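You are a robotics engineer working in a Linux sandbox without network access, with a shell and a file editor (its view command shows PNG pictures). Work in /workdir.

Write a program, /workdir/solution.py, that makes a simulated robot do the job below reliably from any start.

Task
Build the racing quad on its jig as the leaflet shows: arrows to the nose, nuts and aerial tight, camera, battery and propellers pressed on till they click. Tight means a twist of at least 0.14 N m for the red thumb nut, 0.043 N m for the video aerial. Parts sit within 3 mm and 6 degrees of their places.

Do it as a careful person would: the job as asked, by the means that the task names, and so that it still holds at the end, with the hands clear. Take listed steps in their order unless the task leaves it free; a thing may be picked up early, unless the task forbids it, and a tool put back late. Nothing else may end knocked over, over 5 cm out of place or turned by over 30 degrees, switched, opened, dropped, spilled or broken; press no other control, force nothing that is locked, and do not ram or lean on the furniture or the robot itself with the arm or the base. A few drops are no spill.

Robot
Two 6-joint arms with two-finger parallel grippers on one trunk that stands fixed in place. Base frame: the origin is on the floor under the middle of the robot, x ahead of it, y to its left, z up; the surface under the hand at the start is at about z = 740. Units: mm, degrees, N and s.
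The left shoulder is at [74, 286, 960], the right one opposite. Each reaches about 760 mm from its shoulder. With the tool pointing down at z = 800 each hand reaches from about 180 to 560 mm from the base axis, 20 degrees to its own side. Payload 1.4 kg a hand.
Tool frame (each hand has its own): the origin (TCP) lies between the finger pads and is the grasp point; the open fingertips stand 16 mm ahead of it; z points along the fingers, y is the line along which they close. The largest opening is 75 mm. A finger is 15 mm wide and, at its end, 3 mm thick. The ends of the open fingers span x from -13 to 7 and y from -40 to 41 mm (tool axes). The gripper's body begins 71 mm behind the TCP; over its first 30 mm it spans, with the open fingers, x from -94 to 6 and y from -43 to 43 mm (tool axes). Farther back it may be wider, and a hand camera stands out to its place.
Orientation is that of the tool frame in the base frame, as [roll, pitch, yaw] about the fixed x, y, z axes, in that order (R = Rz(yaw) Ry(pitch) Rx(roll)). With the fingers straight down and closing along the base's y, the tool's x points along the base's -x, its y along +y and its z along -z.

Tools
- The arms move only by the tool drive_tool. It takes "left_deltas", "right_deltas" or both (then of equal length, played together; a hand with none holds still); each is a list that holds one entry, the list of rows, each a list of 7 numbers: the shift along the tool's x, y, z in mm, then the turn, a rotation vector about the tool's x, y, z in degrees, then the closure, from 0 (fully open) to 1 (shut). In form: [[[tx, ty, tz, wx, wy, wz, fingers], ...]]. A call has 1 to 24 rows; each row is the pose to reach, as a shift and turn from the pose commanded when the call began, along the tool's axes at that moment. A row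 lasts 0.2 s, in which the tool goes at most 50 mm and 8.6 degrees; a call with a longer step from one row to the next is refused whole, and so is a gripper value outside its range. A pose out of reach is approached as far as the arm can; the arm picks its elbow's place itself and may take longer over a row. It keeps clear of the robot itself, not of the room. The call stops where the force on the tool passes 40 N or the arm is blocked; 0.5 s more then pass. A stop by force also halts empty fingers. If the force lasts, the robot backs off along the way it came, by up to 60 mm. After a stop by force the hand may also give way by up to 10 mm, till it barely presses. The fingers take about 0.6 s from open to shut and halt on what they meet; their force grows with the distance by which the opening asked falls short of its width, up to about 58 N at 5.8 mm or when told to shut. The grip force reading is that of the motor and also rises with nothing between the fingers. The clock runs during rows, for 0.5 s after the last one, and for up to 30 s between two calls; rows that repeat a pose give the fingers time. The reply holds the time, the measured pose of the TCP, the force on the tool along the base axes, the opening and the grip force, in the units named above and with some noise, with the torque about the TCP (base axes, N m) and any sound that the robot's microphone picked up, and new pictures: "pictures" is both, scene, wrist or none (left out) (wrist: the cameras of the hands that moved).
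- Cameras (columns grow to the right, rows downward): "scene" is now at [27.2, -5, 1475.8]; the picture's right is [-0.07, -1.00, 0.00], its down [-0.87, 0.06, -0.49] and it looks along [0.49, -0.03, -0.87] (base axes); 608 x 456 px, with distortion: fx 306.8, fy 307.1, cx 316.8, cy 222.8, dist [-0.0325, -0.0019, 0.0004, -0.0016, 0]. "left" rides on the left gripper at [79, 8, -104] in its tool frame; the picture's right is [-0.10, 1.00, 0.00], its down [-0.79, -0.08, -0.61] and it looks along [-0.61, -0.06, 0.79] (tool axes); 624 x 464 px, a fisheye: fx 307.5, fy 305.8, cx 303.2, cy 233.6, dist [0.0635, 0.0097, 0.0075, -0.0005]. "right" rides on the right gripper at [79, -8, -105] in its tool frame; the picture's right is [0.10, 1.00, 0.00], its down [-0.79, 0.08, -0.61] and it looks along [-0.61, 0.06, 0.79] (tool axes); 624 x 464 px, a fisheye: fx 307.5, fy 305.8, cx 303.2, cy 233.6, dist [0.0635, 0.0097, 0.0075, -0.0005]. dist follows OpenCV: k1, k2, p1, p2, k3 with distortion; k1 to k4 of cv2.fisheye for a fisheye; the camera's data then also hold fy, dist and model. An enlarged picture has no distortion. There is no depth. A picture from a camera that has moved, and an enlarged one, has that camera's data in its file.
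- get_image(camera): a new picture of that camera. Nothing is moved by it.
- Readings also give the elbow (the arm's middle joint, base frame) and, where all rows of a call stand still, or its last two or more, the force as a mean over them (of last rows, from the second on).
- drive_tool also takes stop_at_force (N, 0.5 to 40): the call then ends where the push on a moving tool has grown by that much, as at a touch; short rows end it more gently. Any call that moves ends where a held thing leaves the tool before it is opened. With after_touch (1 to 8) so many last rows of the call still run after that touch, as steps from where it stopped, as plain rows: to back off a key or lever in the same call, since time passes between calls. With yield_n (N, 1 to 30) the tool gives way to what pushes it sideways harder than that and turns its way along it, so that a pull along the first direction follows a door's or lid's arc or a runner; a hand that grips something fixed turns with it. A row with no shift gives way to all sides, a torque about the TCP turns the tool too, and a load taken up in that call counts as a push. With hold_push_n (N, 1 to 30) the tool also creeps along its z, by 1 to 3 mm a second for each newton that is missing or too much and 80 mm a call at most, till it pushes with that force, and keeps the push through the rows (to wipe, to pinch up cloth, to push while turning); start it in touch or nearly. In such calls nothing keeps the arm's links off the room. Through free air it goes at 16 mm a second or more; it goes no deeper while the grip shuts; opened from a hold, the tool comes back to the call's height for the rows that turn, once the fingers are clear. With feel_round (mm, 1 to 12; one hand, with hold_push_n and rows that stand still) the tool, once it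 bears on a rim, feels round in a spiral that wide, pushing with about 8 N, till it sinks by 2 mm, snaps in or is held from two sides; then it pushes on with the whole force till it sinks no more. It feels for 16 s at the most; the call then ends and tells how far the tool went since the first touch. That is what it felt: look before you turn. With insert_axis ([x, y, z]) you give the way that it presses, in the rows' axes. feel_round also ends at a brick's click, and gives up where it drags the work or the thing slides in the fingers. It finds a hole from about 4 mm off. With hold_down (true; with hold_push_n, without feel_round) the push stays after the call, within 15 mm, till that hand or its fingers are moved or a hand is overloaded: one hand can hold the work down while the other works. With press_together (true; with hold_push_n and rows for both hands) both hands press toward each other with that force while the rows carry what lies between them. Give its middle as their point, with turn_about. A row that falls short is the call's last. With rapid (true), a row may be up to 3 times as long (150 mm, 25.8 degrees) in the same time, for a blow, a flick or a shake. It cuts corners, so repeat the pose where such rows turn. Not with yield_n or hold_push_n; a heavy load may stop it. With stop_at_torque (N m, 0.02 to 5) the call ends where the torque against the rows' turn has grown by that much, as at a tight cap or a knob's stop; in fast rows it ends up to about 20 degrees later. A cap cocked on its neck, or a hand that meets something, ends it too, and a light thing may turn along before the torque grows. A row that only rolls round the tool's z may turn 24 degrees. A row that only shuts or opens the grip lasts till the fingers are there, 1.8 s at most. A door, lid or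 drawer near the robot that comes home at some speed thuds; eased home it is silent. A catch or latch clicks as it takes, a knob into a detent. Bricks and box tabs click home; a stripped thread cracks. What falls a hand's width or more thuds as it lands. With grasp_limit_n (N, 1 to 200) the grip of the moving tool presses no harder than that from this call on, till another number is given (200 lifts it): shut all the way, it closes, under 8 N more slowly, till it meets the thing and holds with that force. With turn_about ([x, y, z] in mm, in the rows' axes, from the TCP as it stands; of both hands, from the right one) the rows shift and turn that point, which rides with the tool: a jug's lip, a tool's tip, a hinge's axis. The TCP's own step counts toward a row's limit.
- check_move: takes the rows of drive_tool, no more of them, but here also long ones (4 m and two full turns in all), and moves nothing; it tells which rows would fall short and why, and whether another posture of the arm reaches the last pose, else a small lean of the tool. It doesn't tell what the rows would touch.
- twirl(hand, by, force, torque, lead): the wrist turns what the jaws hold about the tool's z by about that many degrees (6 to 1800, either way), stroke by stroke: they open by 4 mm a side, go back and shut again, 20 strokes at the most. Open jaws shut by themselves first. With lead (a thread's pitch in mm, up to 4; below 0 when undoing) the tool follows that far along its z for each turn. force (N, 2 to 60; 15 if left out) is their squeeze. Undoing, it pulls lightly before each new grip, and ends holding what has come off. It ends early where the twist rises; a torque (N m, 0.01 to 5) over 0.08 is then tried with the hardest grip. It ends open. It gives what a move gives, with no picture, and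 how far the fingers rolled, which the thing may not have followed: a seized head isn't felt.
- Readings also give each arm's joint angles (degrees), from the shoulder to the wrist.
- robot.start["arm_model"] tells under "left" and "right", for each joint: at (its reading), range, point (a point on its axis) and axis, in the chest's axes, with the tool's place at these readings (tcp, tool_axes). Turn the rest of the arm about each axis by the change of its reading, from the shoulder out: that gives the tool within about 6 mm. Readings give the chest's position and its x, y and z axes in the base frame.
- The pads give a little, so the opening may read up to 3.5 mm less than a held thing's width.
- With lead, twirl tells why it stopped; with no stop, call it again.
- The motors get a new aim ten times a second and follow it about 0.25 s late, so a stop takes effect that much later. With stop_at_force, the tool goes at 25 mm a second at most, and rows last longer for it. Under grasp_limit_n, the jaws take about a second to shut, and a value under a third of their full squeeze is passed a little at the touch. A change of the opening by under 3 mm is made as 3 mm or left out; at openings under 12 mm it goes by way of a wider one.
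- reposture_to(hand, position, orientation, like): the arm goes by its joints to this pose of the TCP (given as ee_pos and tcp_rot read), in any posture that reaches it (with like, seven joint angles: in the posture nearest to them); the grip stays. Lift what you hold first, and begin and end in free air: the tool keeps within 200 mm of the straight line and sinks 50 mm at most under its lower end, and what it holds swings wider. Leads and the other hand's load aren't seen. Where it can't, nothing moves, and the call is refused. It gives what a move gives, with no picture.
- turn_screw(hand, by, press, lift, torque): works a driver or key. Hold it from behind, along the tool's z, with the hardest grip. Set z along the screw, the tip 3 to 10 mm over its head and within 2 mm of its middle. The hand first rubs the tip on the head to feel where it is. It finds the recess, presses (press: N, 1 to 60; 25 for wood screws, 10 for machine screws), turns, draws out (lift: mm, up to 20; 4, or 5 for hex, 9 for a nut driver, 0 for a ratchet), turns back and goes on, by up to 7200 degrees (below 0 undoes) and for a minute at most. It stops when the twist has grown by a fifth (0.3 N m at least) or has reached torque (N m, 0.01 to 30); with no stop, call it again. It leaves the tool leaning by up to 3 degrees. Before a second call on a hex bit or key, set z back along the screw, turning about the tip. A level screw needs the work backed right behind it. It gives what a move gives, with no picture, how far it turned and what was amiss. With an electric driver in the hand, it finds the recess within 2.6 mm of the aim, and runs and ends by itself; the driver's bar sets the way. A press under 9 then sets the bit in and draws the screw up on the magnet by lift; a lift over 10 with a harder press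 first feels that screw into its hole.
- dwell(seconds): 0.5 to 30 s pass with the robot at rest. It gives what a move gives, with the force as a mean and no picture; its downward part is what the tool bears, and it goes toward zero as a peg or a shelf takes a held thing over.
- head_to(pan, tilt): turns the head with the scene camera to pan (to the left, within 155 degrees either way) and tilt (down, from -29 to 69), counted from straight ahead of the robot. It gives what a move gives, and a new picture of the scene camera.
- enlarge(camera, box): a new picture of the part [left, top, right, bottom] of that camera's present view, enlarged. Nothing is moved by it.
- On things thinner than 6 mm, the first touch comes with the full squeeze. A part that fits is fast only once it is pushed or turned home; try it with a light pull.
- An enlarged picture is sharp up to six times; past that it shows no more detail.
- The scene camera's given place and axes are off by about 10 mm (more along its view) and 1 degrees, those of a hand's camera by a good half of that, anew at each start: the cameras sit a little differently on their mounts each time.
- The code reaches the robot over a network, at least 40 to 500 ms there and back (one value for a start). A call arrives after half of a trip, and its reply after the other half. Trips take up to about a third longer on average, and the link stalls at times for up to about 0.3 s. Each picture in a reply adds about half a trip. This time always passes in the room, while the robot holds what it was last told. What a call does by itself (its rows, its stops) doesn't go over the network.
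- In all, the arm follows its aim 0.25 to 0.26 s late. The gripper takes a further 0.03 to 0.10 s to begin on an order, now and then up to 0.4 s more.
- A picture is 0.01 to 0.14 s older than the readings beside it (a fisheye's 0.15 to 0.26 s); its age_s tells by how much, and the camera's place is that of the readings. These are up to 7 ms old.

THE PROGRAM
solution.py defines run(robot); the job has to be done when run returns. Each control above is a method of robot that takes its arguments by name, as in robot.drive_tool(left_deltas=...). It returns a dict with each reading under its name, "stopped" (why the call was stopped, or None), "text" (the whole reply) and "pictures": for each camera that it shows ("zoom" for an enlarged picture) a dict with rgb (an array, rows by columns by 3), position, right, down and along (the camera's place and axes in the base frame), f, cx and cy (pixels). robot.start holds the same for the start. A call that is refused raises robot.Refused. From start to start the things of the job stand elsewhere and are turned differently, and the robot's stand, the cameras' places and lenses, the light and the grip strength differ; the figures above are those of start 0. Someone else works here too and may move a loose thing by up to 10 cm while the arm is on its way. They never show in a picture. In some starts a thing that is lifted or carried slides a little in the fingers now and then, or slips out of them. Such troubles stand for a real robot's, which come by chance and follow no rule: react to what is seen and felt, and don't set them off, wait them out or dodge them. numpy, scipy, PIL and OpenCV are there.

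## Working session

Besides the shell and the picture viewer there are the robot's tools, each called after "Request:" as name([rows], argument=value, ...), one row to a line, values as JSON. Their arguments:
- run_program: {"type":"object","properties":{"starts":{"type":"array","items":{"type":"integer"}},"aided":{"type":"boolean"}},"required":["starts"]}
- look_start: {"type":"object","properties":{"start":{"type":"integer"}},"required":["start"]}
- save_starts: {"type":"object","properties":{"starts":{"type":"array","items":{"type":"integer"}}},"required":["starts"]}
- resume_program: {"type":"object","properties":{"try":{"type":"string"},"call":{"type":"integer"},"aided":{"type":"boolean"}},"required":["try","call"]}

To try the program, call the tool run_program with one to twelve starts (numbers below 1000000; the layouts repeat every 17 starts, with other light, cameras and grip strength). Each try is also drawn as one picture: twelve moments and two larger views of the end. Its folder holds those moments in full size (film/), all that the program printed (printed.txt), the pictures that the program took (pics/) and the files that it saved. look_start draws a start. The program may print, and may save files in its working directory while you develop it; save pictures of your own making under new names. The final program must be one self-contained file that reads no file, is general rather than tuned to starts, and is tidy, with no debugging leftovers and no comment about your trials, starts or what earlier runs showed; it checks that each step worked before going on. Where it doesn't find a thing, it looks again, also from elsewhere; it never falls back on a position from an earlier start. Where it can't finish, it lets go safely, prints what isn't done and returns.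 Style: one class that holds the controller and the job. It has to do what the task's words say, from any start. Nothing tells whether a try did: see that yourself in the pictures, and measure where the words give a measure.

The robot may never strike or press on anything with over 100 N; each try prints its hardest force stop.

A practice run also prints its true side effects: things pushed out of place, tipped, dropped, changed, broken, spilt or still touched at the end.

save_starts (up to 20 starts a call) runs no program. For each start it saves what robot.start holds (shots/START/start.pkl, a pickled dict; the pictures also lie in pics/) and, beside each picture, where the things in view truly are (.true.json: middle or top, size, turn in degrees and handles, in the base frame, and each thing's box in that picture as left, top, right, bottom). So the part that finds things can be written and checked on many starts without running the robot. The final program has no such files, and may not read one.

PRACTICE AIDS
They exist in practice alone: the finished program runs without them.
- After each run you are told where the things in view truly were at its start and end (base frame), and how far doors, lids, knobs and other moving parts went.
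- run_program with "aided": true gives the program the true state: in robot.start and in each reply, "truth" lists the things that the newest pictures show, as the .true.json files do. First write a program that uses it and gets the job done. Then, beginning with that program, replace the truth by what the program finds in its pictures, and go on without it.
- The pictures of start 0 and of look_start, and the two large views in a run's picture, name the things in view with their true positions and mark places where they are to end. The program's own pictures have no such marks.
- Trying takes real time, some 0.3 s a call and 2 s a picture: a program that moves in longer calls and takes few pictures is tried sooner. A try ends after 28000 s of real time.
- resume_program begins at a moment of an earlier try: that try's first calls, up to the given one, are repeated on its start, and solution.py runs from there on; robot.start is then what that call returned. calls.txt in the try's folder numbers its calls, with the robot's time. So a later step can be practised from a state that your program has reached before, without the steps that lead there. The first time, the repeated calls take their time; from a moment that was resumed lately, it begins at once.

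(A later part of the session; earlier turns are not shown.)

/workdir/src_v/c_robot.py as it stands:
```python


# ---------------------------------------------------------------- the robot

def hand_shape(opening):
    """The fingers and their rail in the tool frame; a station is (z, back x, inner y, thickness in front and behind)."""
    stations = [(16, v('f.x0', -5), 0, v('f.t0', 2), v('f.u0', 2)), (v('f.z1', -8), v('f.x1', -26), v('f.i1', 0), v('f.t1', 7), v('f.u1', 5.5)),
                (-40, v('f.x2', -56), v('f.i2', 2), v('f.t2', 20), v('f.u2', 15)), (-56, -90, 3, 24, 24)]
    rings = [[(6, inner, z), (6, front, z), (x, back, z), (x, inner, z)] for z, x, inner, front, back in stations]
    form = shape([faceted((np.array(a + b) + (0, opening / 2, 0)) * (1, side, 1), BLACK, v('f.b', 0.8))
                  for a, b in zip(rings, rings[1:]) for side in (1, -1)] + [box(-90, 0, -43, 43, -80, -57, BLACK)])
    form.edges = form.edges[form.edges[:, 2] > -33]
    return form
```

```bash
cd /workdir && cat src/c_parts.py src/c_robot.py
```

```text
# ---------------------------------------------------------------- the kit
# Each part's frame has its origin on its underside, z up, and x towards the nose (an arm's: towards its motor).

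TABLE_BLUE, WOOD, GREY, BLACK = (130, 168, 198), (182, 170, 136), (104, 111, 123), (28, 30, 33)
ORANGE, RED, BLUE, YELLOW = (190, 96, 40), (150, 30, 30), (30, 72, 155), (170, 138, 30)
GREEN, PURPLE, TEAL, BRASS = (48, 127, 58), (86, 45, 148), (26, 125, 132), (180, 128, 30)
WHITE, SILVER, STEEL, DARK_STEEL = (195, 202, 207), (225, 228, 235), (172, 180, 192), (75, 80, 88)
SLATE, PIN = (88, 112, 142), (48, 51, 56)
CORNERS = ((1, 1), (-1, 1), (-1, -1), (1, -1))
STACK, STUD, SOCKET, MOTOR = 15.25, 52.0, -78.0, 83.1
LEAFLET_LEAN = 20


def jig_shape():
    return shape([
        box(-95, 95, -95, 95, 0, 6, WOOD, 0.5),
        box(-86, 86, -14, 14, 6, 22, GREY, 0.5),
        *[disc(74 * i, 74 * j, 11, 6, 24.5, GREY, 0.3) for i, j in CORNERS],
        *[lathed(38 * i, 8, [(2, 22), (2, 25.9), (0.9, 30.4)], GREY) for i in (-1, 1)],
        *arrow(8, 25, 42, -70, 4.4, 12.3, 6, ORANGE)])


def bottom_plate_shape():
    wing = [(34, 18), (31.8, 27.8), (30.2, 30.4), (27.5, 31)]
    wing += [(-x, y) for x, y in wing[::-1]]
    c0, c1, cw, ch, wall = 64.6, 89.6, 12.8, 16.2, 2.9
    x0, x1, x2, x3, e0, e1 = -88, -70, 75, 91, 12, 14
    return shape([
        slab([(x0, -e0), (x1, -19), (x2, -19), (x3, -e1), (x3, e1), (x2, 19), (x1, 19), (x0, e0)], 0, 2.5, BLACK),
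        slab(wing + [(-x, -y) for x, y in wing], 0, 2.5, BLACK),
        *[lathed(STACK * i, STACK * j, [(1.5, 2.5), (1.5, 38.5), (0.65, 43.1)], PIN) for i, j in CORNERS],
        *[lathed(25.5 * i, 25.5 * j, [(2, 2.5), (2, 7.9), (0.8, 11.6)], PIN) for i, j in CORNERS],
        *[disc(STUD * i, 0, 2.5, 2.5, 44.5, PIN) for i in (-1, 1)],
        *[lathed(STUD * i, 0, [(2.5, 44.5), (2.5, 55.3), (1.5, 56.8)], STEEL) for i in (-1, 1)],
        box(SOCKET - 8, SOCKET + 8, -9, 9, 2.5, 14.5, (135, 137, 138), 1.2),
        lathed(SOCKET, 0, [(3, 14.5), (3, 22.1), (2, 23.6)], BRASS),
        box(c0, c1, cw - wall, cw, 2.5, ch, ORANGE, 0.3), box(c0, c1, -cw, wall - cw, 2.5, ch, ORANGE, 0.3),
        box(c0, c0 + wall, wall - cw, cw - wall, 2.5, ch, ORANGE, 0.3),
        box(c1 - wall, c1, wall - cw, cw - wall, 2.5, 8.3, ORANGE, 0.3)],
        [(38 * i, 8, 2.4, 0, 2.5) for i in (-1, 1)])


def arm_shape(colour):
    return shape([
        box(-7, MOTOR - 10, -7, 7, 0, 5, colour, 0.3),
        disc(MOTOR, 0, 13.7, 0, 5, colour, 0.3),
        disc(MOTOR, 0, 11, 5, 8.5, DARK_STEEL),
        disc(MOTOR, 0, 12.5, 8.5, 10.6, STEEL), disc(MOTOR, 0, 12.5, 10.6, 16, colour),
        lathed(MOTOR, 0, [(12.5, 16), (12.5, 19.1), (11.9, 20)], STEEL),
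        lathed(MOTOR, 0, [(2.4, 20), (2.4, 27.4), (1, 30)], (140, 144, 150)),
        box(19, 26, -4, 4, 5, 6.4, BLACK, 0.3),
        box(26, MOTOR - 10, -2.3, 2.3, 5, 6.8, BLACK, 0.6)],
        [(0, 0, 1.7, 0, 5), (14.45, 0, 2.2, 0, 5)])


def board_shape(colour, ink):
    h, z0, z1, top = 18.2, 2.5, 4.1, 11.5
    return shape([
        slab(rounded(h, h, 3), z0, z1, colour),
        box(-10.6, 10.6, -10.2, 10.2, z1, top, colour, 0.5),
        *[disc(STACK * i, STACK * j, 3.55, 0, 12, BLACK, 0.3) for i, j in CORNERS],
        box(-17.2, -12.3, -6, 6, z1, 6.8, WHITE, 0.3), box(12.3, 17.2, -6, 6, z1, 6.8, BLACK, 0.3),
        *arrow(-8.6, 0, 8.7, 0, 2.3, 6.3, top, ink)],
        [(STACK * i, STACK * j, 1.9, 0, 12) for i, j in CORNERS])


def top_plate_shape():
    return shape([
        slab(rounded(63, 19, 8), 0, 2, BLACK),
        *[box(-22, 22, *sorted((16 * i, 19 * i)), 2, 11, ORANGE, 0.5) for i in (-1, 1)],
        *[box(*sorted((30.5 * i, 33.5 * i)), -9, 9, 2, 7, ORANGE, 0.5) for i in (-1, 1)]],
        [(STUD * i, 0, 3, 0, 2) for i in (-1, 1)])


def sleeve_shape():
    return shape([disc(0, 0, 6, 0, 42, SILVER, 0.5)], [(0, 0, 2.7, 0, 42)])


def nut_shape():
    return shape([disc(0, 0, 7.1, 0, 4.1, BLACK), disc(0, 0, 9.7, 4.1, 14, RED, 0.3)], [(0, 0, 2.8, 0, 14)])


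def aerial_shape():
    z0, z1 = 11.5, 50.7
    return shape([disc(0, 0, 6, 0, z0, BRASS, 0.5), disc(0, 0, 2.7, z0, z1, BLACK),
                  lathed(0, 0, [(8.9, z1), (8.9, 66.6), (7.1, 68.6)], TEAL)])


def camera_shape():
    lens = moved(disc(0, 0, 5.9, 9.6, 18.2, BLACK, 0.5), pose((0, 0, 18.1), turn("y", 90)))
    return shape([box(-9.6, 9.6, -9.6, 9.6, 0, 26.3, WHITE, 1.2), lens])


def battery_shape():
    l, w, z = 29.9, 15.5, 26
    return shape([box(-l, l, -w, w, 0, z, SLATE, 1.8), box(1.5 - l, l - 1.5, -10.9, -6.4, z - 0.3, z + 0.05, WHITE)])


def propeller_shape(colour, twist):
    stations = [(6, 3.2, 2.6), (14.9, 5.9, 2.9), (25.5, 6.9, 2.6),
                (39.4, 5.6, 1.6), (51.1, 1.3, 0.3)]
    blade = faceted([(x, w * i, 4.7 + h * i * twist + k) for x, w, h in stations for i in (-1, 1) for k in (-0.2, 0.2)], colour)
    return shape([disc(0, 0, 7, 0, 10, colour, 0.4), blade, moved(blade, flat(0, 0, 0, 180))], [(0, 0, 2.5, 0, 10)])


def tray_shape():
    return shape([box(-70, 70, -75, 75, 0, 4, WOOD, 0.5), *[box(x - 3.4, x + 3.4, -70, 70, 4, 14, WOOD, 0.5) for x in (-46.6, 46.6)]])


def rack_shape():
    return shape([box(-75, 75, -16, 16, 0, 6, WOOD, 0.5)])


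def leaflet_shape():
    return shape([moved(box(0, 3, -205, 205, 0, 285, WHITE), pose(rotation=turn("y", LEAFLET_LEAN)))])


def make_forms():
    return {"jig": jig_shape(), "bottom plate": bottom_plate_shape(), "top plate": top_plate_shape(),
            "green arm": arm_shape(GREEN), "purple arm": arm_shape(PURPLE),
            "red board": board_shape(RED, WHITE), "blue board": board_shape(BLUE, WHITE),
            "yellow board": board_shape(YELLOW, BLACK), "sleeve": sleeve_shape(), "nut": nut_shape(),
            "aerial": aerial_shape(), "camera": camera_shape(), "battery": battery_shape(),
            "green propeller": propeller_shape(GREEN, 1), "purple propeller": propeller_shape(PURPLE, -1),
            "tray": tray_shape(), "rack": rack_shape(), "leaflet": leaflet_shape()}


# ---------------------------------------------------------------- the robot's hand

# A finger's sections in the tool frame: z, back x, inner y, and the thickness in front and behind.
FINGER = np.array([(16, -6.2, 0, 2.7, 2.2), (-9.3, -27.1, 0.2, 7.1, 7.1), (-40, -56, 2.5, 19.4, 17.7), (-56, -90, 3, 24, 24)])


def hand_shape(opening):
    """The fingers and their rail."""
    rings = [[(6, inner, z), (6, front, z), (x, back, z), (x, inner, z)] for z, x, inner, front, back in FINGER]
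    form = shape([faceted((np.array(a + b) + (0, opening / 2, 0)) * (1, side, 1), BLACK, 0.8)
                  for a, b in zip(rings, rings[1:]) for side in (1, -1)] + [box(-90, 0, -43, 43, -80, -57, BLACK)])
    form.edges = form.edges[form.edges[:, 2] > -33]
    return form
```

```bash
cd /workdir && cat src/d_vision.py src/e_arm.py
```

```text
# ---------------------------------------------------------------- fitting models to pictures
# A body is a shape with a pose T, and what is believed of that pose: a mean (prior) and a
# covariance (spread) of the six-number step from it.  A view is a picture whose camera is such a body;
# its riders are bodies that move with the camera.

OPPONENT = np.array([[0.3, 0.3, 0.3], [0.707, -0.707, 0], [0.408, 0.408, -0.816]])
SEEN = 0.28  # the least share of a thing's edges that shows where the thing is


def spread_of(xy, z, tilt, yaw):
    return np.diag(np.square([xy, xy, z, tilt, tilt, yaw]))


def level_spread(T, xy, z, tilt, yaw):
    """A spread along the room's axes, for a pose T in any attitude."""
    axes = np.kron(np.eye(2), T[:3, :3])
    return axes.T @ spread_of(xy, z, tilt, yaw) @ axes


def spread_within(T, sizes):
    """The spread of a pose T that wanders by these sizes along and about the axes it is given in."""
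    lever = np.radians(np.cross(np.eye(3), T[:3, 3])).T
    axes = np.kron(np.eye(2), T[:3, :3].T) @ np.block([[np.eye(3), lever], [0 * lever, np.eye(3)]])
    return axes @ np.diag(np.square(sizes)) @ axes.T


def body(name, form, T, spread=None):
    return Record(name=name, form=form, T=T, prior=T, spread=spread, score=0.0, seen=0, sought=0, loose=False)


def settle(thing, T, spread):
    thing.T, thing.prior, thing.spread = T, T, spread


def tone(rgb):
    """Colours as brightness and two hues, in which a change of light is only an offset."""
    return (np.log(np.asarray(rgb, np.float32) + 10) @ OPPONENT.T).astype(np.float32)


def camera_pose(picture):
    return pose(picture["position"], np.array([picture["right"], picture["down"], picture["along"]]).T)


def make_view(picture, T=None, spread=None):
    rgb = picture["rgb"].astype(np.float32)
    view = body("view", None, camera_pose(picture) if T is None else T, spread)
    view.f, view.centre, view.size = picture["f"], np.array([picture["cx"], picture["cy"]]), np.array(rgb.shape[1::-1])
    view.riders = []
    view.rgb, view.tones = cv2.GaussianBlur(rgb, (0, 0), 0.6), tone(cv2.GaussianBlur(rgb, (0, 0), 1.0))
    return view


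def pixels(view, points):
    local = carry(inverse(view.T), points)
    return view.centre + view.f * local[..., :2] / np.maximum(local[..., 2:], 1e-3)


def sight_lines(view, uv):
    xy = (np.asarray(uv, float) - view.centre) / view.f
    return unit(np.concatenate([xy, np.ones_like(xy[..., :1])], -1)) @ view.T[:3, :3].T


def on_plane(view, uv, z):
    rays = sight_lines(view, uv)
    return view.T[:3, 3] + rays * (z - view.T[2, 3]) / np.minimum(rays[..., 2:], -1e-3)


def in_frame(view, uv, margin=0):
    return ((uv >= margin) & (uv <= view.size - 1 - margin)).all(-1)


def reach_for(view, thing, length):
    """So many mm at the thing, as a reach in pixels."""
    return int(np.clip(length * view.f / norm(thing.T[:3, 3] - view.T[:3, 3]), 5, 40))


def read_pixels(image, uv):
    uv = uv.astype(np.float32)
    grid = uv.reshape(len(uv), -1, 2)
    found = cv2.remap(image, grid, None, cv2.INTER_LINEAR, borderMode=cv2.BORDER_REPLICATE)
    return found.reshape(*uv.shape[:-1], *image.shape[2:])


def trace(scene, eye, rays):
    """What the rays meet among the bodies or on the table: depth, shaded colour and which body."""
    depth = (TABLE_Z - eye[2]) / np.minimum(rays[:, 2], -1e-3)
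    colour, owner = np.tile(np.array(TABLE_BLUE, float), (len(rays), 1)), np.full(len(rays), -1)
    for k, thing in enumerate(scene):
        back = inverse(thing.T)
        local_eye, local_rays = carry(back, eye), rays @ back[:3, :3].T
        offset = thing.form.middle - local_eye
        near = np.nonzero(offset @ offset - (local_rays @ offset) ** 2 < thing.form.radius ** 2)[0]
        if len(near):
            d, c, n = cast(thing.form, local_eye, local_rays[near])
            first = (d < depth[near]) | (np.isfinite(d) & (owner[near] < 0))
            shade = 0.58 + 0.42 * (n[first] @ thing.T[2, :3]).clip(-0.6, 1)
            depth[near[first]], colour[near[first]], owner[near[first]] = d[first], c[first] * shade[:, None], k
    return depth, colour, owner


def visible_edges(view, thing, scene, most=400):
    """Samples of the body's edges that should show in the view, with the tones on their two sides."""
    eye = view.T[:3, 3]
    edge = edge_points(thing.form, carry(inverse(thing.T), eye))
    index = np.nonzero(edge.usable & in_frame(view, pixels(view, carry(thing.T, edge.points)), 4))[0]
    if len(index) > 3 * most:
        index = index[np.linspace(0, len(index) - 1, 3 * most).astype(int)]
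    points, across = carry(thing.T, edge.points[index]), edge.across[index] @ thing.T[:3, :3].T
    distance = norm(points - eye)
    gap = np.maximum(1.5 * distance / view.f, 0.35 + 0.45 * edge.bevel[index])
    sides = np.vstack([points - across * gap[:, None], points + across * gap[:, None]])
    for rider, T in view.riders:
        rider.T = view.T @ T
    scene = [thing] + [other for other in scene + [rider for rider, _ in view.riders] if other is not thing]
    depth, colour, owner = trace(scene, eye, unit(sides - eye))
    depth, tones, owner = depth.reshape(2, -1) - distance, tone(colour).reshape(2, -1, 3), owner.reshape(2, -1)
    slack = 4 * gap + 0.5 + edge.bulge[index] * np.sqrt(gap)
    at_edge = (owner == 0) & (np.abs(depth) < slack)
    keep = np.where(edge.outline[index], at_edge[0] & (depth[1] > -4 * gap - 0.5), at_edge[0] & at_edge[1])
    keep &= norm(tones[1] - tones[0]) > 0.16
    keep = np.nonzero(keep)[0]
    if len(keep) > most:
        keep = keep[np.linspace(0, len(keep) - 1, most).astype(int)]
    index, points = index[keep], points[keep]
    uv = pixels(view, points)
    tangent = unit(pixels(view, points + 0.1 * edge.tangent[index] @ thing.T[:3, :3].T) - uv)
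    normal = tangent[:, ::-1] * (1, -1)
    normal *= np.sign(dot(normal, pixels(view, points + 0.1 * across[keep]) - uv))[:, None]
    return Record(view=view, thing=thing, index=index, points=edge.points[index], normal=normal,
                  inner=tones[0, keep], outer=tones[1, keep], outline=edge.outline[index])


def likeness(seen, expected):
    """From 0 to 1: how well steps of tone across an edge agree with the expected ones; shading may add to these."""
    shading = np.clip(seen[..., :1] - expected[..., :1], -0.35, 0.35)
    expected = expected + shading * np.float32([1, 0, 0])
    square = np.maximum(dot(expected, expected), 0.04)
    share = dot(seen, expected) / square
    miss = np.sqrt(np.maximum(dot(seen, seen) / square - share ** 2, 0))
    return np.clip(np.minimum(1.6 * share, 1) - 0.9 * miss / np.maximum(share, 0.6), 0, 1)


def find_edges(samples, reach):
    """Looks across each sampled edge, up to reach pixels either way, for its place in the picture."""
    view, normal = samples.view, samples.normal
    uv = pixels(view, carry(samples.thing.T, samples.points))
    offsets = np.arange(-reach - 3, reach + 4)
    line = uv[:, None] + offsets[:, None] * normal[:, None]
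    beside = 1.2 * normal[:, None, ::-1] * (1, -1)
    tones = read_pixels(view.tones, line)
    rgb = sum(read_pixels(view.rgb, line + k * beside) for k in (-1, 0, 1)) / 3
    match = likeness(tones[:, 4:] - tones[:, :-4], (samples.outer - samples.inner)[:, None])[:, 1:-1]
    slope = norm(rgb[:, 2:] - rgb[:, :-2])[:, 1:-1]
    before, here, after = slope[:, :-2], slope[:, 1:-1], slope[:, 2:]
    peak = (here >= before) & (here > after)
    merit = match * peak * (0.5 + 0.5 * here / (here.max(1, keepdims=True) + 1e-6))
    best = (merit * (1 - 0.5 * (offsets[3:-3] / (reach + 1)) ** 2)).argmax(1)
    pick = np.arange(len(uv)), best
    fine = 0.5 * (before - after)[pick] / np.minimum((before + after - 2 * here)[pick], -1e-6)
    samples.found = uv + normal * (offsets[3:-3][best] + fine.clip(-0.5, 0.5))[:, None]
    samples.match = match[pick] * peak[pick] * in_frame(view, samples.found, 2)
    samples.weight = samples.match * np.minimum(here[pick] / 20, 1) * np.where(samples.outline, 1, 0.5)


def misses(samples):
    """How far, in pixels, the found edges lie from the model's, and how that changes with the
    steps of the body and of the camera."""
    view, thing, normal = samples.view, samples.thing, samples.normal
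    relative = inverse(view.T) @ thing.T
    local = carry(relative, samples.points)
    xy = local[:, :2] / local[:, 2:]
    pull = np.c_[normal, -dot(normal, xy)] * view.f / local[:, 2:]
    pull_body = pull @ relative[:3, :3]
    return (dot(samples.found - view.centre - view.f * xy, normal),
            np.c_[pull_body, np.radians(np.cross(samples.points, pull_body))],
            -np.c_[pull, np.radians(np.cross(local, pull))])


def fit(views, things, scene, reach=12, most=400):
    """Moves the things and cameras that have a spread till the models lie on the pictures' edges.
    Each gets its remaining covariance as .doubt; each thing is told how many of its edge
    samples were .sought and .seen, and their ratio as .score."""
    free = [b for b in (*views, *things) if b.spread is not None]
    slot = {id(b): np.arange(6 * k, 6 * k + 6) for k, b in enumerate(free)}
    reaches = [r for r in (40, 24, 14, 8) if r < reach] + [5, 3, 3]
    for k, reach in enumerate([int(reach)] + reaches):
        if k in (0, len(reaches) - 2):
            sets = [visible_edges(view, thing, scene, most) for view in views for thing in things]
            sets = [s for s in sets if len(s.points) > 3]
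        for samples in sets:
            find_edges(samples, reach)
        for softness in (0.8 * reach, 0.45 * reach, 0.25 * reach):
            H, g = np.zeros((6 * len(free),) * 2), np.zeros(6 * len(free))
            for b in free:
                info = np.linalg.inv(b.spread)
                H[np.ix_(slot[id(b)], slot[id(b)])] = info
                g[slot[id(b)]] = -info @ step_of(inverse(b.prior) @ b.T)
            for samples in sets:
                miss, by_body, by_camera = misses(samples)
                weight = samples.weight / (1 + (miss / softness) ** 2) ** 2 / (0.5 + softness) ** 2
                movers = [(b, J) for b, J in ((samples.thing, by_body), (samples.view, by_camera)) if id(b) in slot]
                if movers:
                    where, J = np.concatenate([slot[id(b)] for b, _ in movers]), np.hstack([J for _, J in movers])
                    H[np.ix_(where, where)] += J.T @ (J * weight[:, None])
                    g[where] += J.T @ (miss * weight)
            steps = np.linalg.solve(H, g)
            for b in free:
                b.T = b.T @ pose_of(steps[slot[id(b)]])
    doubt = np.linalg.inv(H)
    for b in free:
        b.doubt = doubt[np.ix_(slot[id(b)], slot[id(b)])]
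    for thing in things:
        mine = [s for s in sets if s.thing is thing]
        hits = np.concatenate([(s.match > 0.25) & (np.abs(misses(s)[0]) < 1.5) for s in mine] or [[]])
        thing.seen, thing.sought, thing.score = hits.sum(), len(hits), hits.sum() / max(len(hits), 1)
    return sets


def best_shift(sets, reach, stride):
    """The shift in the picture that lays the sampled edges best on it, and how well they then agree."""
    view = sets[0].view
    uv = np.vstack([pixels(view, carry(s.thing.T, s.points)) for s in sets])
    normal, expected = np.vstack([s.normal for s in sets]), np.vstack([s.outer - s.inner for s in sets])
    keep = np.linspace(0, len(uv) - 1, min(len(uv), 160)).astype(int)
    span = np.arange(-(reach // stride), reach // stride + 1) * stride
    shifts = np.stack(np.meshgrid(span, span), -1).reshape(-1, 2)
    places, gap = uv[keep, None] + shifts, normal[keep, None] * (1.2 + 0.6 * stride)
    steps = read_pixels(view.tones, places + gap) - read_pixels(view.tones, places - gap)
    agreement = likeness(steps, expected[keep, None]).mean(0)
    return shifts[agreement.argmax()], agreement.max()


def swing(view, point, shift):
    """The turn about the camera that moves a point by a shift in the picture."""
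    uv = pixels(view, point)
    axis = np.cross(sight_lines(view, uv), sight_lines(view, uv + shift))
    return pose(view.T[:3, 3]) @ pose(rotation=Rotation.from_rotvec(axis).as_matrix()) @ pose(-view.T[:3, 3])


def lock_on(view, things, scene, reach):
    """Turns the camera, by up to reach pixels, to where the things' edges lie best on the picture."""
    sets = [s for s in (visible_edges(view, thing, scene, 120) for thing in things) if len(s.points) > 3]
    start, tried = view.T, []
    for roll in (0, -2, 2, -4, 4)[:1 + 2 * (reach // 40)] if sets else ():
        view.T = start @ flat(0, 0, 0, roll)
        shift, merit = best_shift(sets, reach, 2 + reach // 40)
        tried.append((merit, inverse(swing(view, view.T[:3, 3] + 200 * sight_lines(view, view.size / 2), shift)) @ view.T))
    view.T = max(tried, key=lambda trial: trial[0], default=(0, start))[1]


def share_found(things):
    return sum(thing.seen for thing in things) / max(1.0, sum(thing.sought for thing in things))


def find_bearings(view, things, reach):
    """Fits the camera and the things in view from several starts and keeps the likeliest fit; tells if that was good."""
    trials = []
    for swing_reach, edge_reach in (reach, max(10, reach // 4)), (0, 18), (min(2 * reach + 20, 160), 20):
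        camera, copies = copy(view), [copy(thing) for thing in things]
        if swing_reach:
            lock_on(camera, copies, copies, swing_reach)
        fit([camera], copies, copies, edge_reach, 250)
        change = step_of(inverse(view.prior) @ camera.T)
        surprise = np.sqrt(change @ np.linalg.solve(view.spread, change))
        trials.append((share_found(copies) - 0.02 * max(0, surprise - 5), camera, copies))
        if trials[-1][0] > 0.68:
            break
    merit, camera, copies = max(trials, key=lambda trial: trial[0])
    if merit < SEEN:
        return False
    for original, fitted in zip([view, *things], [camera, *copies]):
        vars(original).update(vars(fitted))
    return True


def seek(view, thing, scene, spread, tries):
    """A copy of the thing, fitted from several starts within a spread, in a view that is taken as true."""
    camera, trials = copy(view), []
    camera.spread, scene = None, [other for other in scene if other is not thing]
    for k, draw in enumerate(np.random.default_rng(1).normal(size=(tries, 6))):
        trial = body(thing.name, thing.form, thing.prior, spread)
        trial.T = thing.prior @ pose_of(np.linalg.cholesky(spread) @ draw * (k > 0))
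        fit([camera], [trial], scene, reach_for(view, thing, 2.5 + min(k, 1)), 300)
        trials.append(trial)
    most = max(trial.sought for trial in trials)
    return max(trials, key=lambda trial: trial.seen / max(trial.sought, 0.7 * most, 1))


# ---------------------------------------------------------------- an arm's joints and their errors
# A posture is (bearing, shoulder, elbow, wrist, side lean, roll); these functions take stacks of them too.

SIDES = {"left": 1, "right": -1}
UPPER_ARM, FOREARM, FOREARM_KINK = 264.0, np.hypot(245, 60), np.arctan2(60, 245)
WRIST_IN_TOOL = np.array([-44.0, 0, -166.3])
LOWEST = np.array([-120, -40, 27, -84, -75, -114.0])
HIGHEST = np.array([120, 100, 155, 84, 75, 114.0])
DOWN = np.diag([-1.0, 1, -1])


def shoulder_of(side):
    return np.array([60.0, 300.0 * SIDES[side], 960.0])


def level_axes(bearing):
    """The level directions away from the shoulder and across that."""
    out = np.stack([np.cos(bearing), np.sin(bearing), 0 * bearing], -1)
    return out, np.cross(UP, out)


def links_of(side, posture):
    """The tool's pose and the places of the elbow and the wrist."""
    bearing, shoulder, elbow, wrist, lean, roll = np.radians(np.moveaxis(posture, -1, 0))[..., None]
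    out, across = level_axes(bearing[..., 0])
    elbow_at = shoulder_of(side) + 20 * out + UPPER_ARM * (np.sin(shoulder) * out + np.cos(shoulder) * UP)
    slope = shoulder + elbow - FOREARM_KINK
    wrist_at = elbow_at + FOREARM * (np.sin(slope) * out + np.cos(slope) * UP)
    pitch = np.pi - shoulder - elbow - wrist
    down, ahead = np.sin(pitch) * out - np.cos(pitch) * UP, np.cos(pitch) * out + np.sin(pitch) * UP
    beside = np.cos(lean) * across - np.sin(lean) * down
    T = np.zeros((*bearing.shape[:-1], 4, 4))
    T[..., :3, :3] = np.stack([-np.cos(roll) * ahead - np.sin(roll) * beside, np.cos(roll) * beside - np.sin(roll) * ahead,
                               np.cos(lean) * down + np.sin(lean) * across], -1)
    T[..., :3, 3], T[..., 3, 3] = wrist_at + 74 * down - T[..., :3, :3] @ WRIST_IN_TOOL, 1
    return T, elbow_at, wrist_at


def posture_of(side, T):
    """The posture with the tool at T; out of reach, the elbow comes out straight."""
    R = T[..., :3, :3]
    point = T[..., :3, 3] + R @ WRIST_IN_TOOL - shoulder_of(side)
    bearing = np.arctan2(point[..., 1], point[..., 0])
    out, across = level_axes(bearing)
    pitch = np.arctan2(dot(R[..., 2], out), -R[..., 2, 2])
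    ahead = out * np.cos(pitch)[..., None] + UP * np.sin(pitch)[..., None]
    far, high = norm(point[..., :2]) - 20 - 74 * np.sin(pitch), point[..., 2] + 74 * np.cos(pitch)
    bend = np.arccos(np.clip((far ** 2 + high ** 2 - UPPER_ARM ** 2 - FOREARM ** 2) / (2 * UPPER_ARM * FOREARM), -1, 1))
    shoulder = np.arctan2(far, high) - np.arctan2(FOREARM * np.sin(bend), UPPER_ARM + FOREARM * np.cos(bend))
    elbow = bend + FOREARM_KINK
    return np.degrees(np.stack([bearing, shoulder, elbow, np.pi - pitch - shoulder - elbow,
                                np.arcsin(np.clip(dot(R[..., 2], across), -1, 1)),
                                np.arctan2(-dot(R[..., 1], ahead), -dot(R[..., 0], ahead))], -1))


# The errors of an arm's readings, with their likely sizes: where the arm stands, the joints' zeros,
# their sag under the arm's weight, their play near the last look, and the hand's seat on the wrist.
STAND, ZEROS, SAG, PLAY, SEAT = (slice(6 * k, 6 * k + 6) for k in range(5))
ERROR_SIZES = np.array([8, 8, 4, 0.3, 0.3, 1, 1.5, 1.5, 1.5, 1.5, 1.5, 1.5, 0.2, 1, 1, 1, 1, 0.3,
                        0.2, 0.15, 0.15, 0.2, 0.25, 0.3, 0.5, 0.5, 0.5, 0.4, 0.4, 0.3])


def likeness_of_postures(a, b):
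    return 0.85 * np.exp(-norm(a - b) / 40)


def joint_errors(arm, errors, posture):
    bearing, shoulder, elbow, wrist, lean, roll = np.radians(np.moveaxis(posture, -1, 0))
    forearm = np.sin(shoulder + elbow - FOREARM_KINK)
    loads = np.stack([bearing, np.sin(shoulder) + 0.6 * forearm - 1, forearm - 1, np.sin(shoulder + elbow + wrist),
                      np.sin(lean), np.sin(roll)], -1)
    near = np.minimum(likeness_of_postures(posture, arm.last_look) / 0.85, 1)[..., None]
    return errors[ZEROS] + errors[SAG] * loads + errors[PLAY] * near


def stand_error(arm, errors):
    return pose(shoulder_of(arm.side)) @ pose_of(errors[STAND]) @ pose(-shoulder_of(arm.side))


def true_tool(arm, read, errors):
    posture = posture_of(arm.side, read)
    return stand_error(arm, errors) @ links_of(arm.side, posture + joint_errors(arm, errors, posture))[0] @ pose_of(errors[SEAT])


def true_camera(arm, read, errors):
    return true_tool(arm, read, errors) @ arm.mount


def posture_for(arm, T):
    """The posture to command so that the tool truly gets to T."""
    posture = posture_of(arm.side, inverse(stand_error(arm, arm.errors)) @ T @ inverse(pose_of(arm.errors[SEAT])))
    return posture - joint_errors(arm, arm.errors, posture - joint_errors(arm, arm.errors, posture))


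def command_for(arm, T):
    return links_of(arm.side, posture_for(arm, T))[0]


def expect_camera(arm, read):
    """Carries what is known of the errors over to a new look; gives the camera's likely pose and spread."""
    posture = posture_of(arm.side, read)
    kept = np.ones(len(ERROR_SIZES))
    kept[PLAY] = likeness_of_postures(posture, arm.last_look)
    arm.errors, arm.last_look = arm.errors * kept, posture
    arm.doubt = arm.doubt * np.outer(kept, kept) + np.diag((1 - kept ** 2) * ERROR_SIZES ** 2)
    T = true_camera(arm, read, arm.errors)
    nudged = arm.errors + 0.01 * np.eye(len(ERROR_SIZES))
    arm.effects = np.array([step_of(inverse(T) @ true_camera(arm, read, e)) for e in nudged]).T / 0.01
    return T, arm.effects @ arm.doubt @ arm.effects.T + spread_of(0.05, 0.05, 0.02, 0.02)


def learn_errors(arm, view):
    """Takes the fitted pose of the camera into the arm's errors."""
    gain = arm.doubt @ arm.effects.T @ np.linalg.inv(view.spread)
    arm.errors = arm.errors + gain @ step_of(inverse(view.prior) @ view.T)
    arm.doubt = arm.doubt - gain @ (view.spread - view.doubt) @ gain.T
```

```bash
cd /workdir && cat src/f_finding.py src/g_steps.py
```

```text
# ---------------------------------------------------------------- finding things by their colours

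PALETTE = np.array([TABLE_BLUE, WOOD, GREY, BLACK, ORANGE, RED, BLUE, YELLOW, GREEN, PURPLE, TEAL, WHITE, SLATE], float)
SHADES = tone([PALETTE, np.vstack([0.9 * PALETTE[0], 0.6 * PALETTE[1:]])]).reshape(-1, 3) * (0.55, 1, 1)
TABLE, TAKEN, PALE = 0, len(PALETTE), [2, 11, 12]

# What it counts to see one label (column) where another (row) is expected.
CREDIT = np.eye(TAKEN, TAKEN + 1)
CREDIT[:, TABLE], CREDIT[:, TAKEN] = -1, 0.1
CREDIT[np.ix_(PALE, PALE)] = 0.4 + 0.6 * np.eye(3)
CREDIT[PALE, TABLE] = -0.5

# Each kind's number, its chief colour, the turn after which it looks the same, the heights it may
# stand on, and the attitudes (roll, pitch) in which it may rest besides upright.
ON_ITS_SIDES, UPSIDE_DOWN = [(90, 0), (-90, 0)], [(180, 0)]
KINDS = {name: Record(count=count, colour=colour, period=period, heights=heights, attitudes=attitudes)
         for name, count, colour, period, heights, attitudes in [
    ("jig", 1, WOOD, 360, [0], []), ("tray", 1, WOOD, 180, [0], []), ("rack", 1, WOOD, 180, [0], []),
    ("top plate", 1, BLACK, 180, [0, 14], []), ("bottom plate", 1, BLACK, 360, [0, 14], []),
    ("green arm", 2, GREEN, 360, [0], []), ("purple arm", 2, PURPLE, 360, [0], []),
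    ("red board", 1, RED, 360, [0], []), ("blue board", 1, BLUE, 360, [0], []), ("yellow board", 1, YELLOW, 360, [0], []),
    ("green propeller", 2, GREEN, 180, [0], []), ("purple propeller", 2, PURPLE, 180, [0], []),
    ("battery", 1, WHITE, 360, [0], []), ("aerial", 1, TEAL, 0, [0, 6], []), ("nut", 2, RED, 0, [0], []),
    ("camera", 1, WHITE, 360, [0], ON_ITS_SIDES + UPSIDE_DOWN + [(0, -90)]), ("sleeve", 2, WHITE, 0, [0, 6], [])]}
WOODEN = ("jig", "tray", "rack")


def nearest_colour(tones):
    nearness = (tones * (0.55, 1, 1)).astype(np.float32) @ SHADES.T.astype(np.float32) - dot(SHADES, SHADES).astype(np.float32) / 2
    return (nearness.argmax(-1) % len(PALETTE)).astype(np.uint8)


def table_tone(view):
    """The table's tone, taken from the bluest of the brighter pixels."""
    tones = view.tones[::4, ::4].reshape(-1, 3)
    tones = tones[tones[:, 0] > np.percentile(tones[:, 0], 60)]
    blueness = -tones[:, 1] - tones[:, 2]
    return np.median(tones[blueness > np.percentile(blueness, 90)], 0)


def label_colours(view, table):
    tones = view.tones - table + tone(TABLE_BLUE)
    view.labels = np.vstack([nearest_colour(rows) for rows in np.array_split(tones, 16)])


def trimmed(mask, width):
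    return cv2.morphologyEx(mask.astype(np.uint8), cv2.MORPH_OPEN, np.ones((width, width)))


def table_patch(view, table):
    """A mask of the table's bare top."""
    difference = view.tones - table
    mask = trimmed((norm(difference[..., 1:]) < 0.13) & (difference[..., 0] > -0.65), 3)
    _, patches, stats, _ = cv2.connectedComponentsWithStats(mask)
    return patches == 1 + stats[1:, cv2.CC_STAT_AREA].argmax()


def outline_of(mask):
    hull = cv2.convexHull(cv2.findNonZero(mask.astype(np.uint8)))
    return cv2.approxPolyDP(hull, 2.0, True)[:, 0].astype(float)


def find_leaflet(view, patch, form):
    """The leaflet stands where the table's far rim runs straight across."""
    columns = np.nonzero(patch.any(0))[0][::4]
    rim = on_plane(view, np.c_[columns, patch.argmax(0)[columns]], TABLE_Z)
    level_with = np.abs(rim[:, :1] - rim[:, 0]) < 6
    T = pose(np.median(rim[level_with[level_with.sum(1).argmax()]], 0))
    leaflet = body("leaflet", form, T, lying(T))
    fit([view], [leaflet], [], 30)
    return leaflet


def long_edges(outline):
    """The long edges of an outline on the table, each as its middle and its outward normal."""
    for a, b in zip(outline, np.roll(outline, -1, 0)):
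        normal = unit(np.cross(b - a, UP))
        if norm(b - a) > 300:
            yield (a + b) / 2, normal * np.sign(normal @ (a - outline.mean(0)))


def inside(view, points):
    """A mask of the hull of some points in the picture."""
    return cv2.fillConvexPoly(np.zeros_like(view.labels), cv2.convexHull(pixels(view, points).round().astype(np.int32)), 1)


def stitch(pictures):
    """One picture from enlargements of the same view."""
    f = max(p["f"] for p in pictures)
    starts = np.array([-np.array([p["cx"], p["cy"]]) / p["f"] for p in pictures])
    ends = starts + [(np.array(p["rgb"].shape[1::-1]) - 1) / p["f"] for p in pictures]
    width, height = ((ends.max(0) - starts.min(0)) * f).astype(int)
    rgb = np.zeros((height, width, 3), np.uint8)
    for p, start in zip(pictures, starts):
        warp = np.c_[np.eye(2) * f / p["f"], (start - starts.min(0)) * f]
        cv2.warpAffine(p["rgb"], warp, (width, height), rgb, cv2.INTER_LINEAR, cv2.BORDER_TRANSPARENT)
    return dict(pictures[0], rgb=rgb, f=f, cx=-starts[:, 0].min() * f, cy=-starts[:, 1].min() * f)


def silhouette(view, form, T, count):
    """Some pixels that the shape would cover, and their colour labels."""
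    corners = pixels(view, carry(T, form.corners))
    low, high = corners.min(0), corners.max(0)
    stride = max(1.0, np.sqrt(cv2.contourArea(cv2.convexHull(corners.astype(np.float32))) / count))
    uv = np.stack(np.meshgrid(*[np.arange(a + stride / 2, b, stride) for a, b in zip(low, high)]), -1).reshape(-1, 2)
    depth, colour, _ = cast(form, carry(inverse(T), view.T[:3, 3]), sight_lines(view, uv) @ T[:3, :3])
    return uv[np.isfinite(depth)], nearest_colour(tone(colour[np.isfinite(depth)]))


def agreement(view, uv, expected):
    """From -1 to 1: how well the picture shows the expected labels at these pixels."""
    column, row = np.moveaxis(np.clip(uv + 0.5, 0, view.size - 1).astype(int), -1, 0)
    return CREDIT[expected, view.labels[row, column]].mean(-1)


def take_pixels(view, thing):
    """Marks the pixels that a found thing explains."""
    for piece in thing.form.solids:
        own = view.labels == nearest_colour(tone(piece.colour)) if thing.name in WOODEN else True
        view.labels[(cv2.dilate(inside(view, carry(thing.T, piece.corners)), np.ones((3, 3))) > 0) & own] = TAKEN


def blobs(view, colour, form):
    """The boxes of the patches of a colour that are large enough to be a piece of the shape."""
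    _, _, stats, centres = cv2.connectedComponentsWithStats(trimmed(view.on_table & (view.labels == nearest_colour(tone(colour))), 3))
    scales = view.f / norm(on_plane(view, centres, TABLE_Z) - view.T[:3, 3])
    large = [k for k in 1 + np.argsort(-stats[1:, 4]) if stats[k, 4] > 0.05 * (form.radius * scales[k]) ** 2]
    return [(stats[k, :2], stats[k, :2] + stats[k, 2:4], scales[k]) for k in large[:8]]


def resting(form, attitude):
    """The shape's pose when it rests in an attitude at height 0, with its middle over the origin."""
    R = turn("xy", attitude)
    return pose((*-(R @ form.middle)[:2], -(form.corners @ R[2]).min()), R)


def guesses(view, form, kind, attitude):
    """Rough poses at which the shape's colours agree with the picture's, each with the height it stands on."""
    rest, found = resting(form, attitude), []
    level = carry(rest, form.middle)[2]
    for low, high, scale in blobs(view, kind.colour, form):
        margin = 0.3 * form.radius * scale
        stride = max(1.5 * scale, np.sqrt(np.prod(high - low + 2 * margin) / 900))
        spots = np.stack(np.meshgrid(*[np.arange(a - margin, b + margin, stride) for a, b in zip(low, high)]), -1).reshape(-1, 2)
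        middle = on_plane(view, (low + high) / 2, TABLE_Z + level) - level * UP
        for yaw in np.arange(0, 360 if attitude[0] % 180 else kind.period or 1, 10 if form.radius > 40 else 15):
            uv, expected = silhouette(view, form, flat(*middle, yaw) @ rest, 120)
            merit = agreement(view, uv + (spots - (low + high) / 2)[:, None], expected)
            found.append((merit.max(), spots[merit.argmax()], yaw))
    distinct = []
    for merit, spot, yaw in sorted(found, key=lambda guess: -guess[0]):
        alike = [abs(wrap(yaw - turned)) for other, turned in distinct if norm(spot - other) < form.radius * scale]
        if merit > 0.1 and len(alike) < 3 and min(alike, default=180) > 25:
            distinct.append((spot, yaw))
    return [(flat(*on_plane(view, spot, TABLE_Z + level + height) - level * UP, yaw) @ rest, height)
            for spot, yaw in distinct[:6] for height in kind.heights]


def heights_under(thing, scene):
    """How high above the table the other things are, under the points of a thing's foot."""
    foot = carry(thing.T, thing.form.edges[:, :3])
    foot = foot[foot[:, 2] < foot[:, 2].min() + 1.2]
    eye = foot.mean(0) + 20000 * UP
    rays = unit(foot - eye)
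    return eye[2] + rays[:, 2] * trace([other for other in scene if other is not thing], eye, rays)[0] - TABLE_Z


def rate(view, thing):
    return thing.score + agreement(view, *silhouette(view, thing.form, thing.T, 600))


def lying(T):
    """The spread of a pose that is free to slide and turn on a level surface."""
    return level_spread(T, 20, 0.2, 0.2, 20)


def leaning_poses(view, thing):
    """Poses that look much like the thing's, but with one side raised."""
    middle = carry(thing.prior, thing.form.middle)
    for lean in (0, 0), (10, 0), (-10, 0), (0, 7), (0, -7):
        raised_middle = on_plane(view, pixels(view, middle), middle[2] + thing.form.radius / 12)
        yield pose(raised_middle, thing.prior[:3, :3] @ turn("xy", lean)) @ pose(-thing.form.middle)


def find(view, name, form, scene):
    """The likeliest thing of this kind in the picture, or None."""
    def rated(T, spread, handicap):
        thing = body(name, form, T, spread)
        fit([view], [thing], scene, reach_for(view, thing, 3 + form.radius / 10), 200)
        thing.merit = thing.score + agreement(view, *silhouette(view, form, thing.T, 600)) - handicap
        return thing

    holes = [rack.T @ pose((x, 0, 6)) for rack in scene if rack.name == "rack" and name == "sleeve" for x in (-55, 0, 55)]
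    found = [rated(T, lying(T), 0) for T in holes if all(norm(T[:3, 3] - other.T[:3, 3]) > 5 for other in scene)]
    for attitude in [(0, 0)] + KINDS[name].attitudes:
        for T, height in guesses(view, form, KINDS[name], attitude):
            under = heights_under(body(name, form, T), [b for b in scene if b.name in WOODEN])
            if abs(under.max() - height) < 3 or (height == 0 and np.median(under) < 1):
                found.append(rated(T, lying(T), 0.02 * any(attitude)))
    best = max(found, key=lambda thing: thing.merit, default=None)
    if best and best.score < 0.7 and name not in WOODEN:
        leaning = [rated(T, level_spread(T, 20, 4, 6, 20), 8 / form.radius) for T in leaning_poses(view, best)]
        best = max([best] + leaning, key=lambda thing: thing.merit)
    return best if best and best.merit > 0.75 and best.score > 0.3 else None


def take_stock(view, forms, scene, kinds):
    """Adds to the scene what the picture shows of these kinds and the scene lacks."""
    for name in kinds:
        while sum(thing.name == name for thing in scene) < KINDS[name].count:
            thing = find(view, name, forms[name], scene)
            if thing is None:
                break
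            scene.append(thing)
            take_pixels(view, thing)


# ---------------------------------------------------------------- the leaflet's steps
# A seat names a part, the seat whose part carries it (none for the jig), its pose on that part, how far
# above that pose it meets its guides, and how it is made fast.  The seats of a step are filled in any order.

def seat_for(name, base, x, y, z, yaw, guide_top, fastening=None):
    return Record(name=name, base=base, T=flat(x, y, z, yaw), entry=guide_top - z, fastening=fastening, part=None)


def make_steps():
    plate = seat_for("bottom plate", None, 0, 0, 22, 0, 30.4)
    arms = [seat_for("green arm" if i == j else "purple arm", plate, STACK * i, STACK * j, 2.5, np.degrees(np.arctan2(j, i)), 43.1)
            for i, j in CORNERS]
    top = seat_for("top plate", plate, 0, 0, 44.5, 0, 56.8)
    return [[plate], arms,
            *[[seat_for(f"{colour} board", plate, 0, 0, 7.5 + 12 * k, 0, 43.1)] for k, colour in enumerate(("red", "blue", "yellow"))],
            [seat_for("camera", plate, 77.1, 0, 2.5, 0, 16.2, "click")],
            [seat_for("sleeve", plate, STUD * i, 0, 2.5, 0, 56.8) for i in (-1, 1)], [top],
            [seat_for("nut", plate, STUD * i, 0, 46.5, 0, 56.8, "thread") for i in (-1, 1)],
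            [seat_for("aerial", plate, SOCKET, 0, 14.5, 0, 23.6, "thread")],
            [seat_for(arm.name.replace("arm", "propeller"), arm, MOTOR, 0, 20, 0, 30, "click") for arm in arms]
            + [seat_for("battery", top, 0, 0, 2, 0, 11, "click")]]
```

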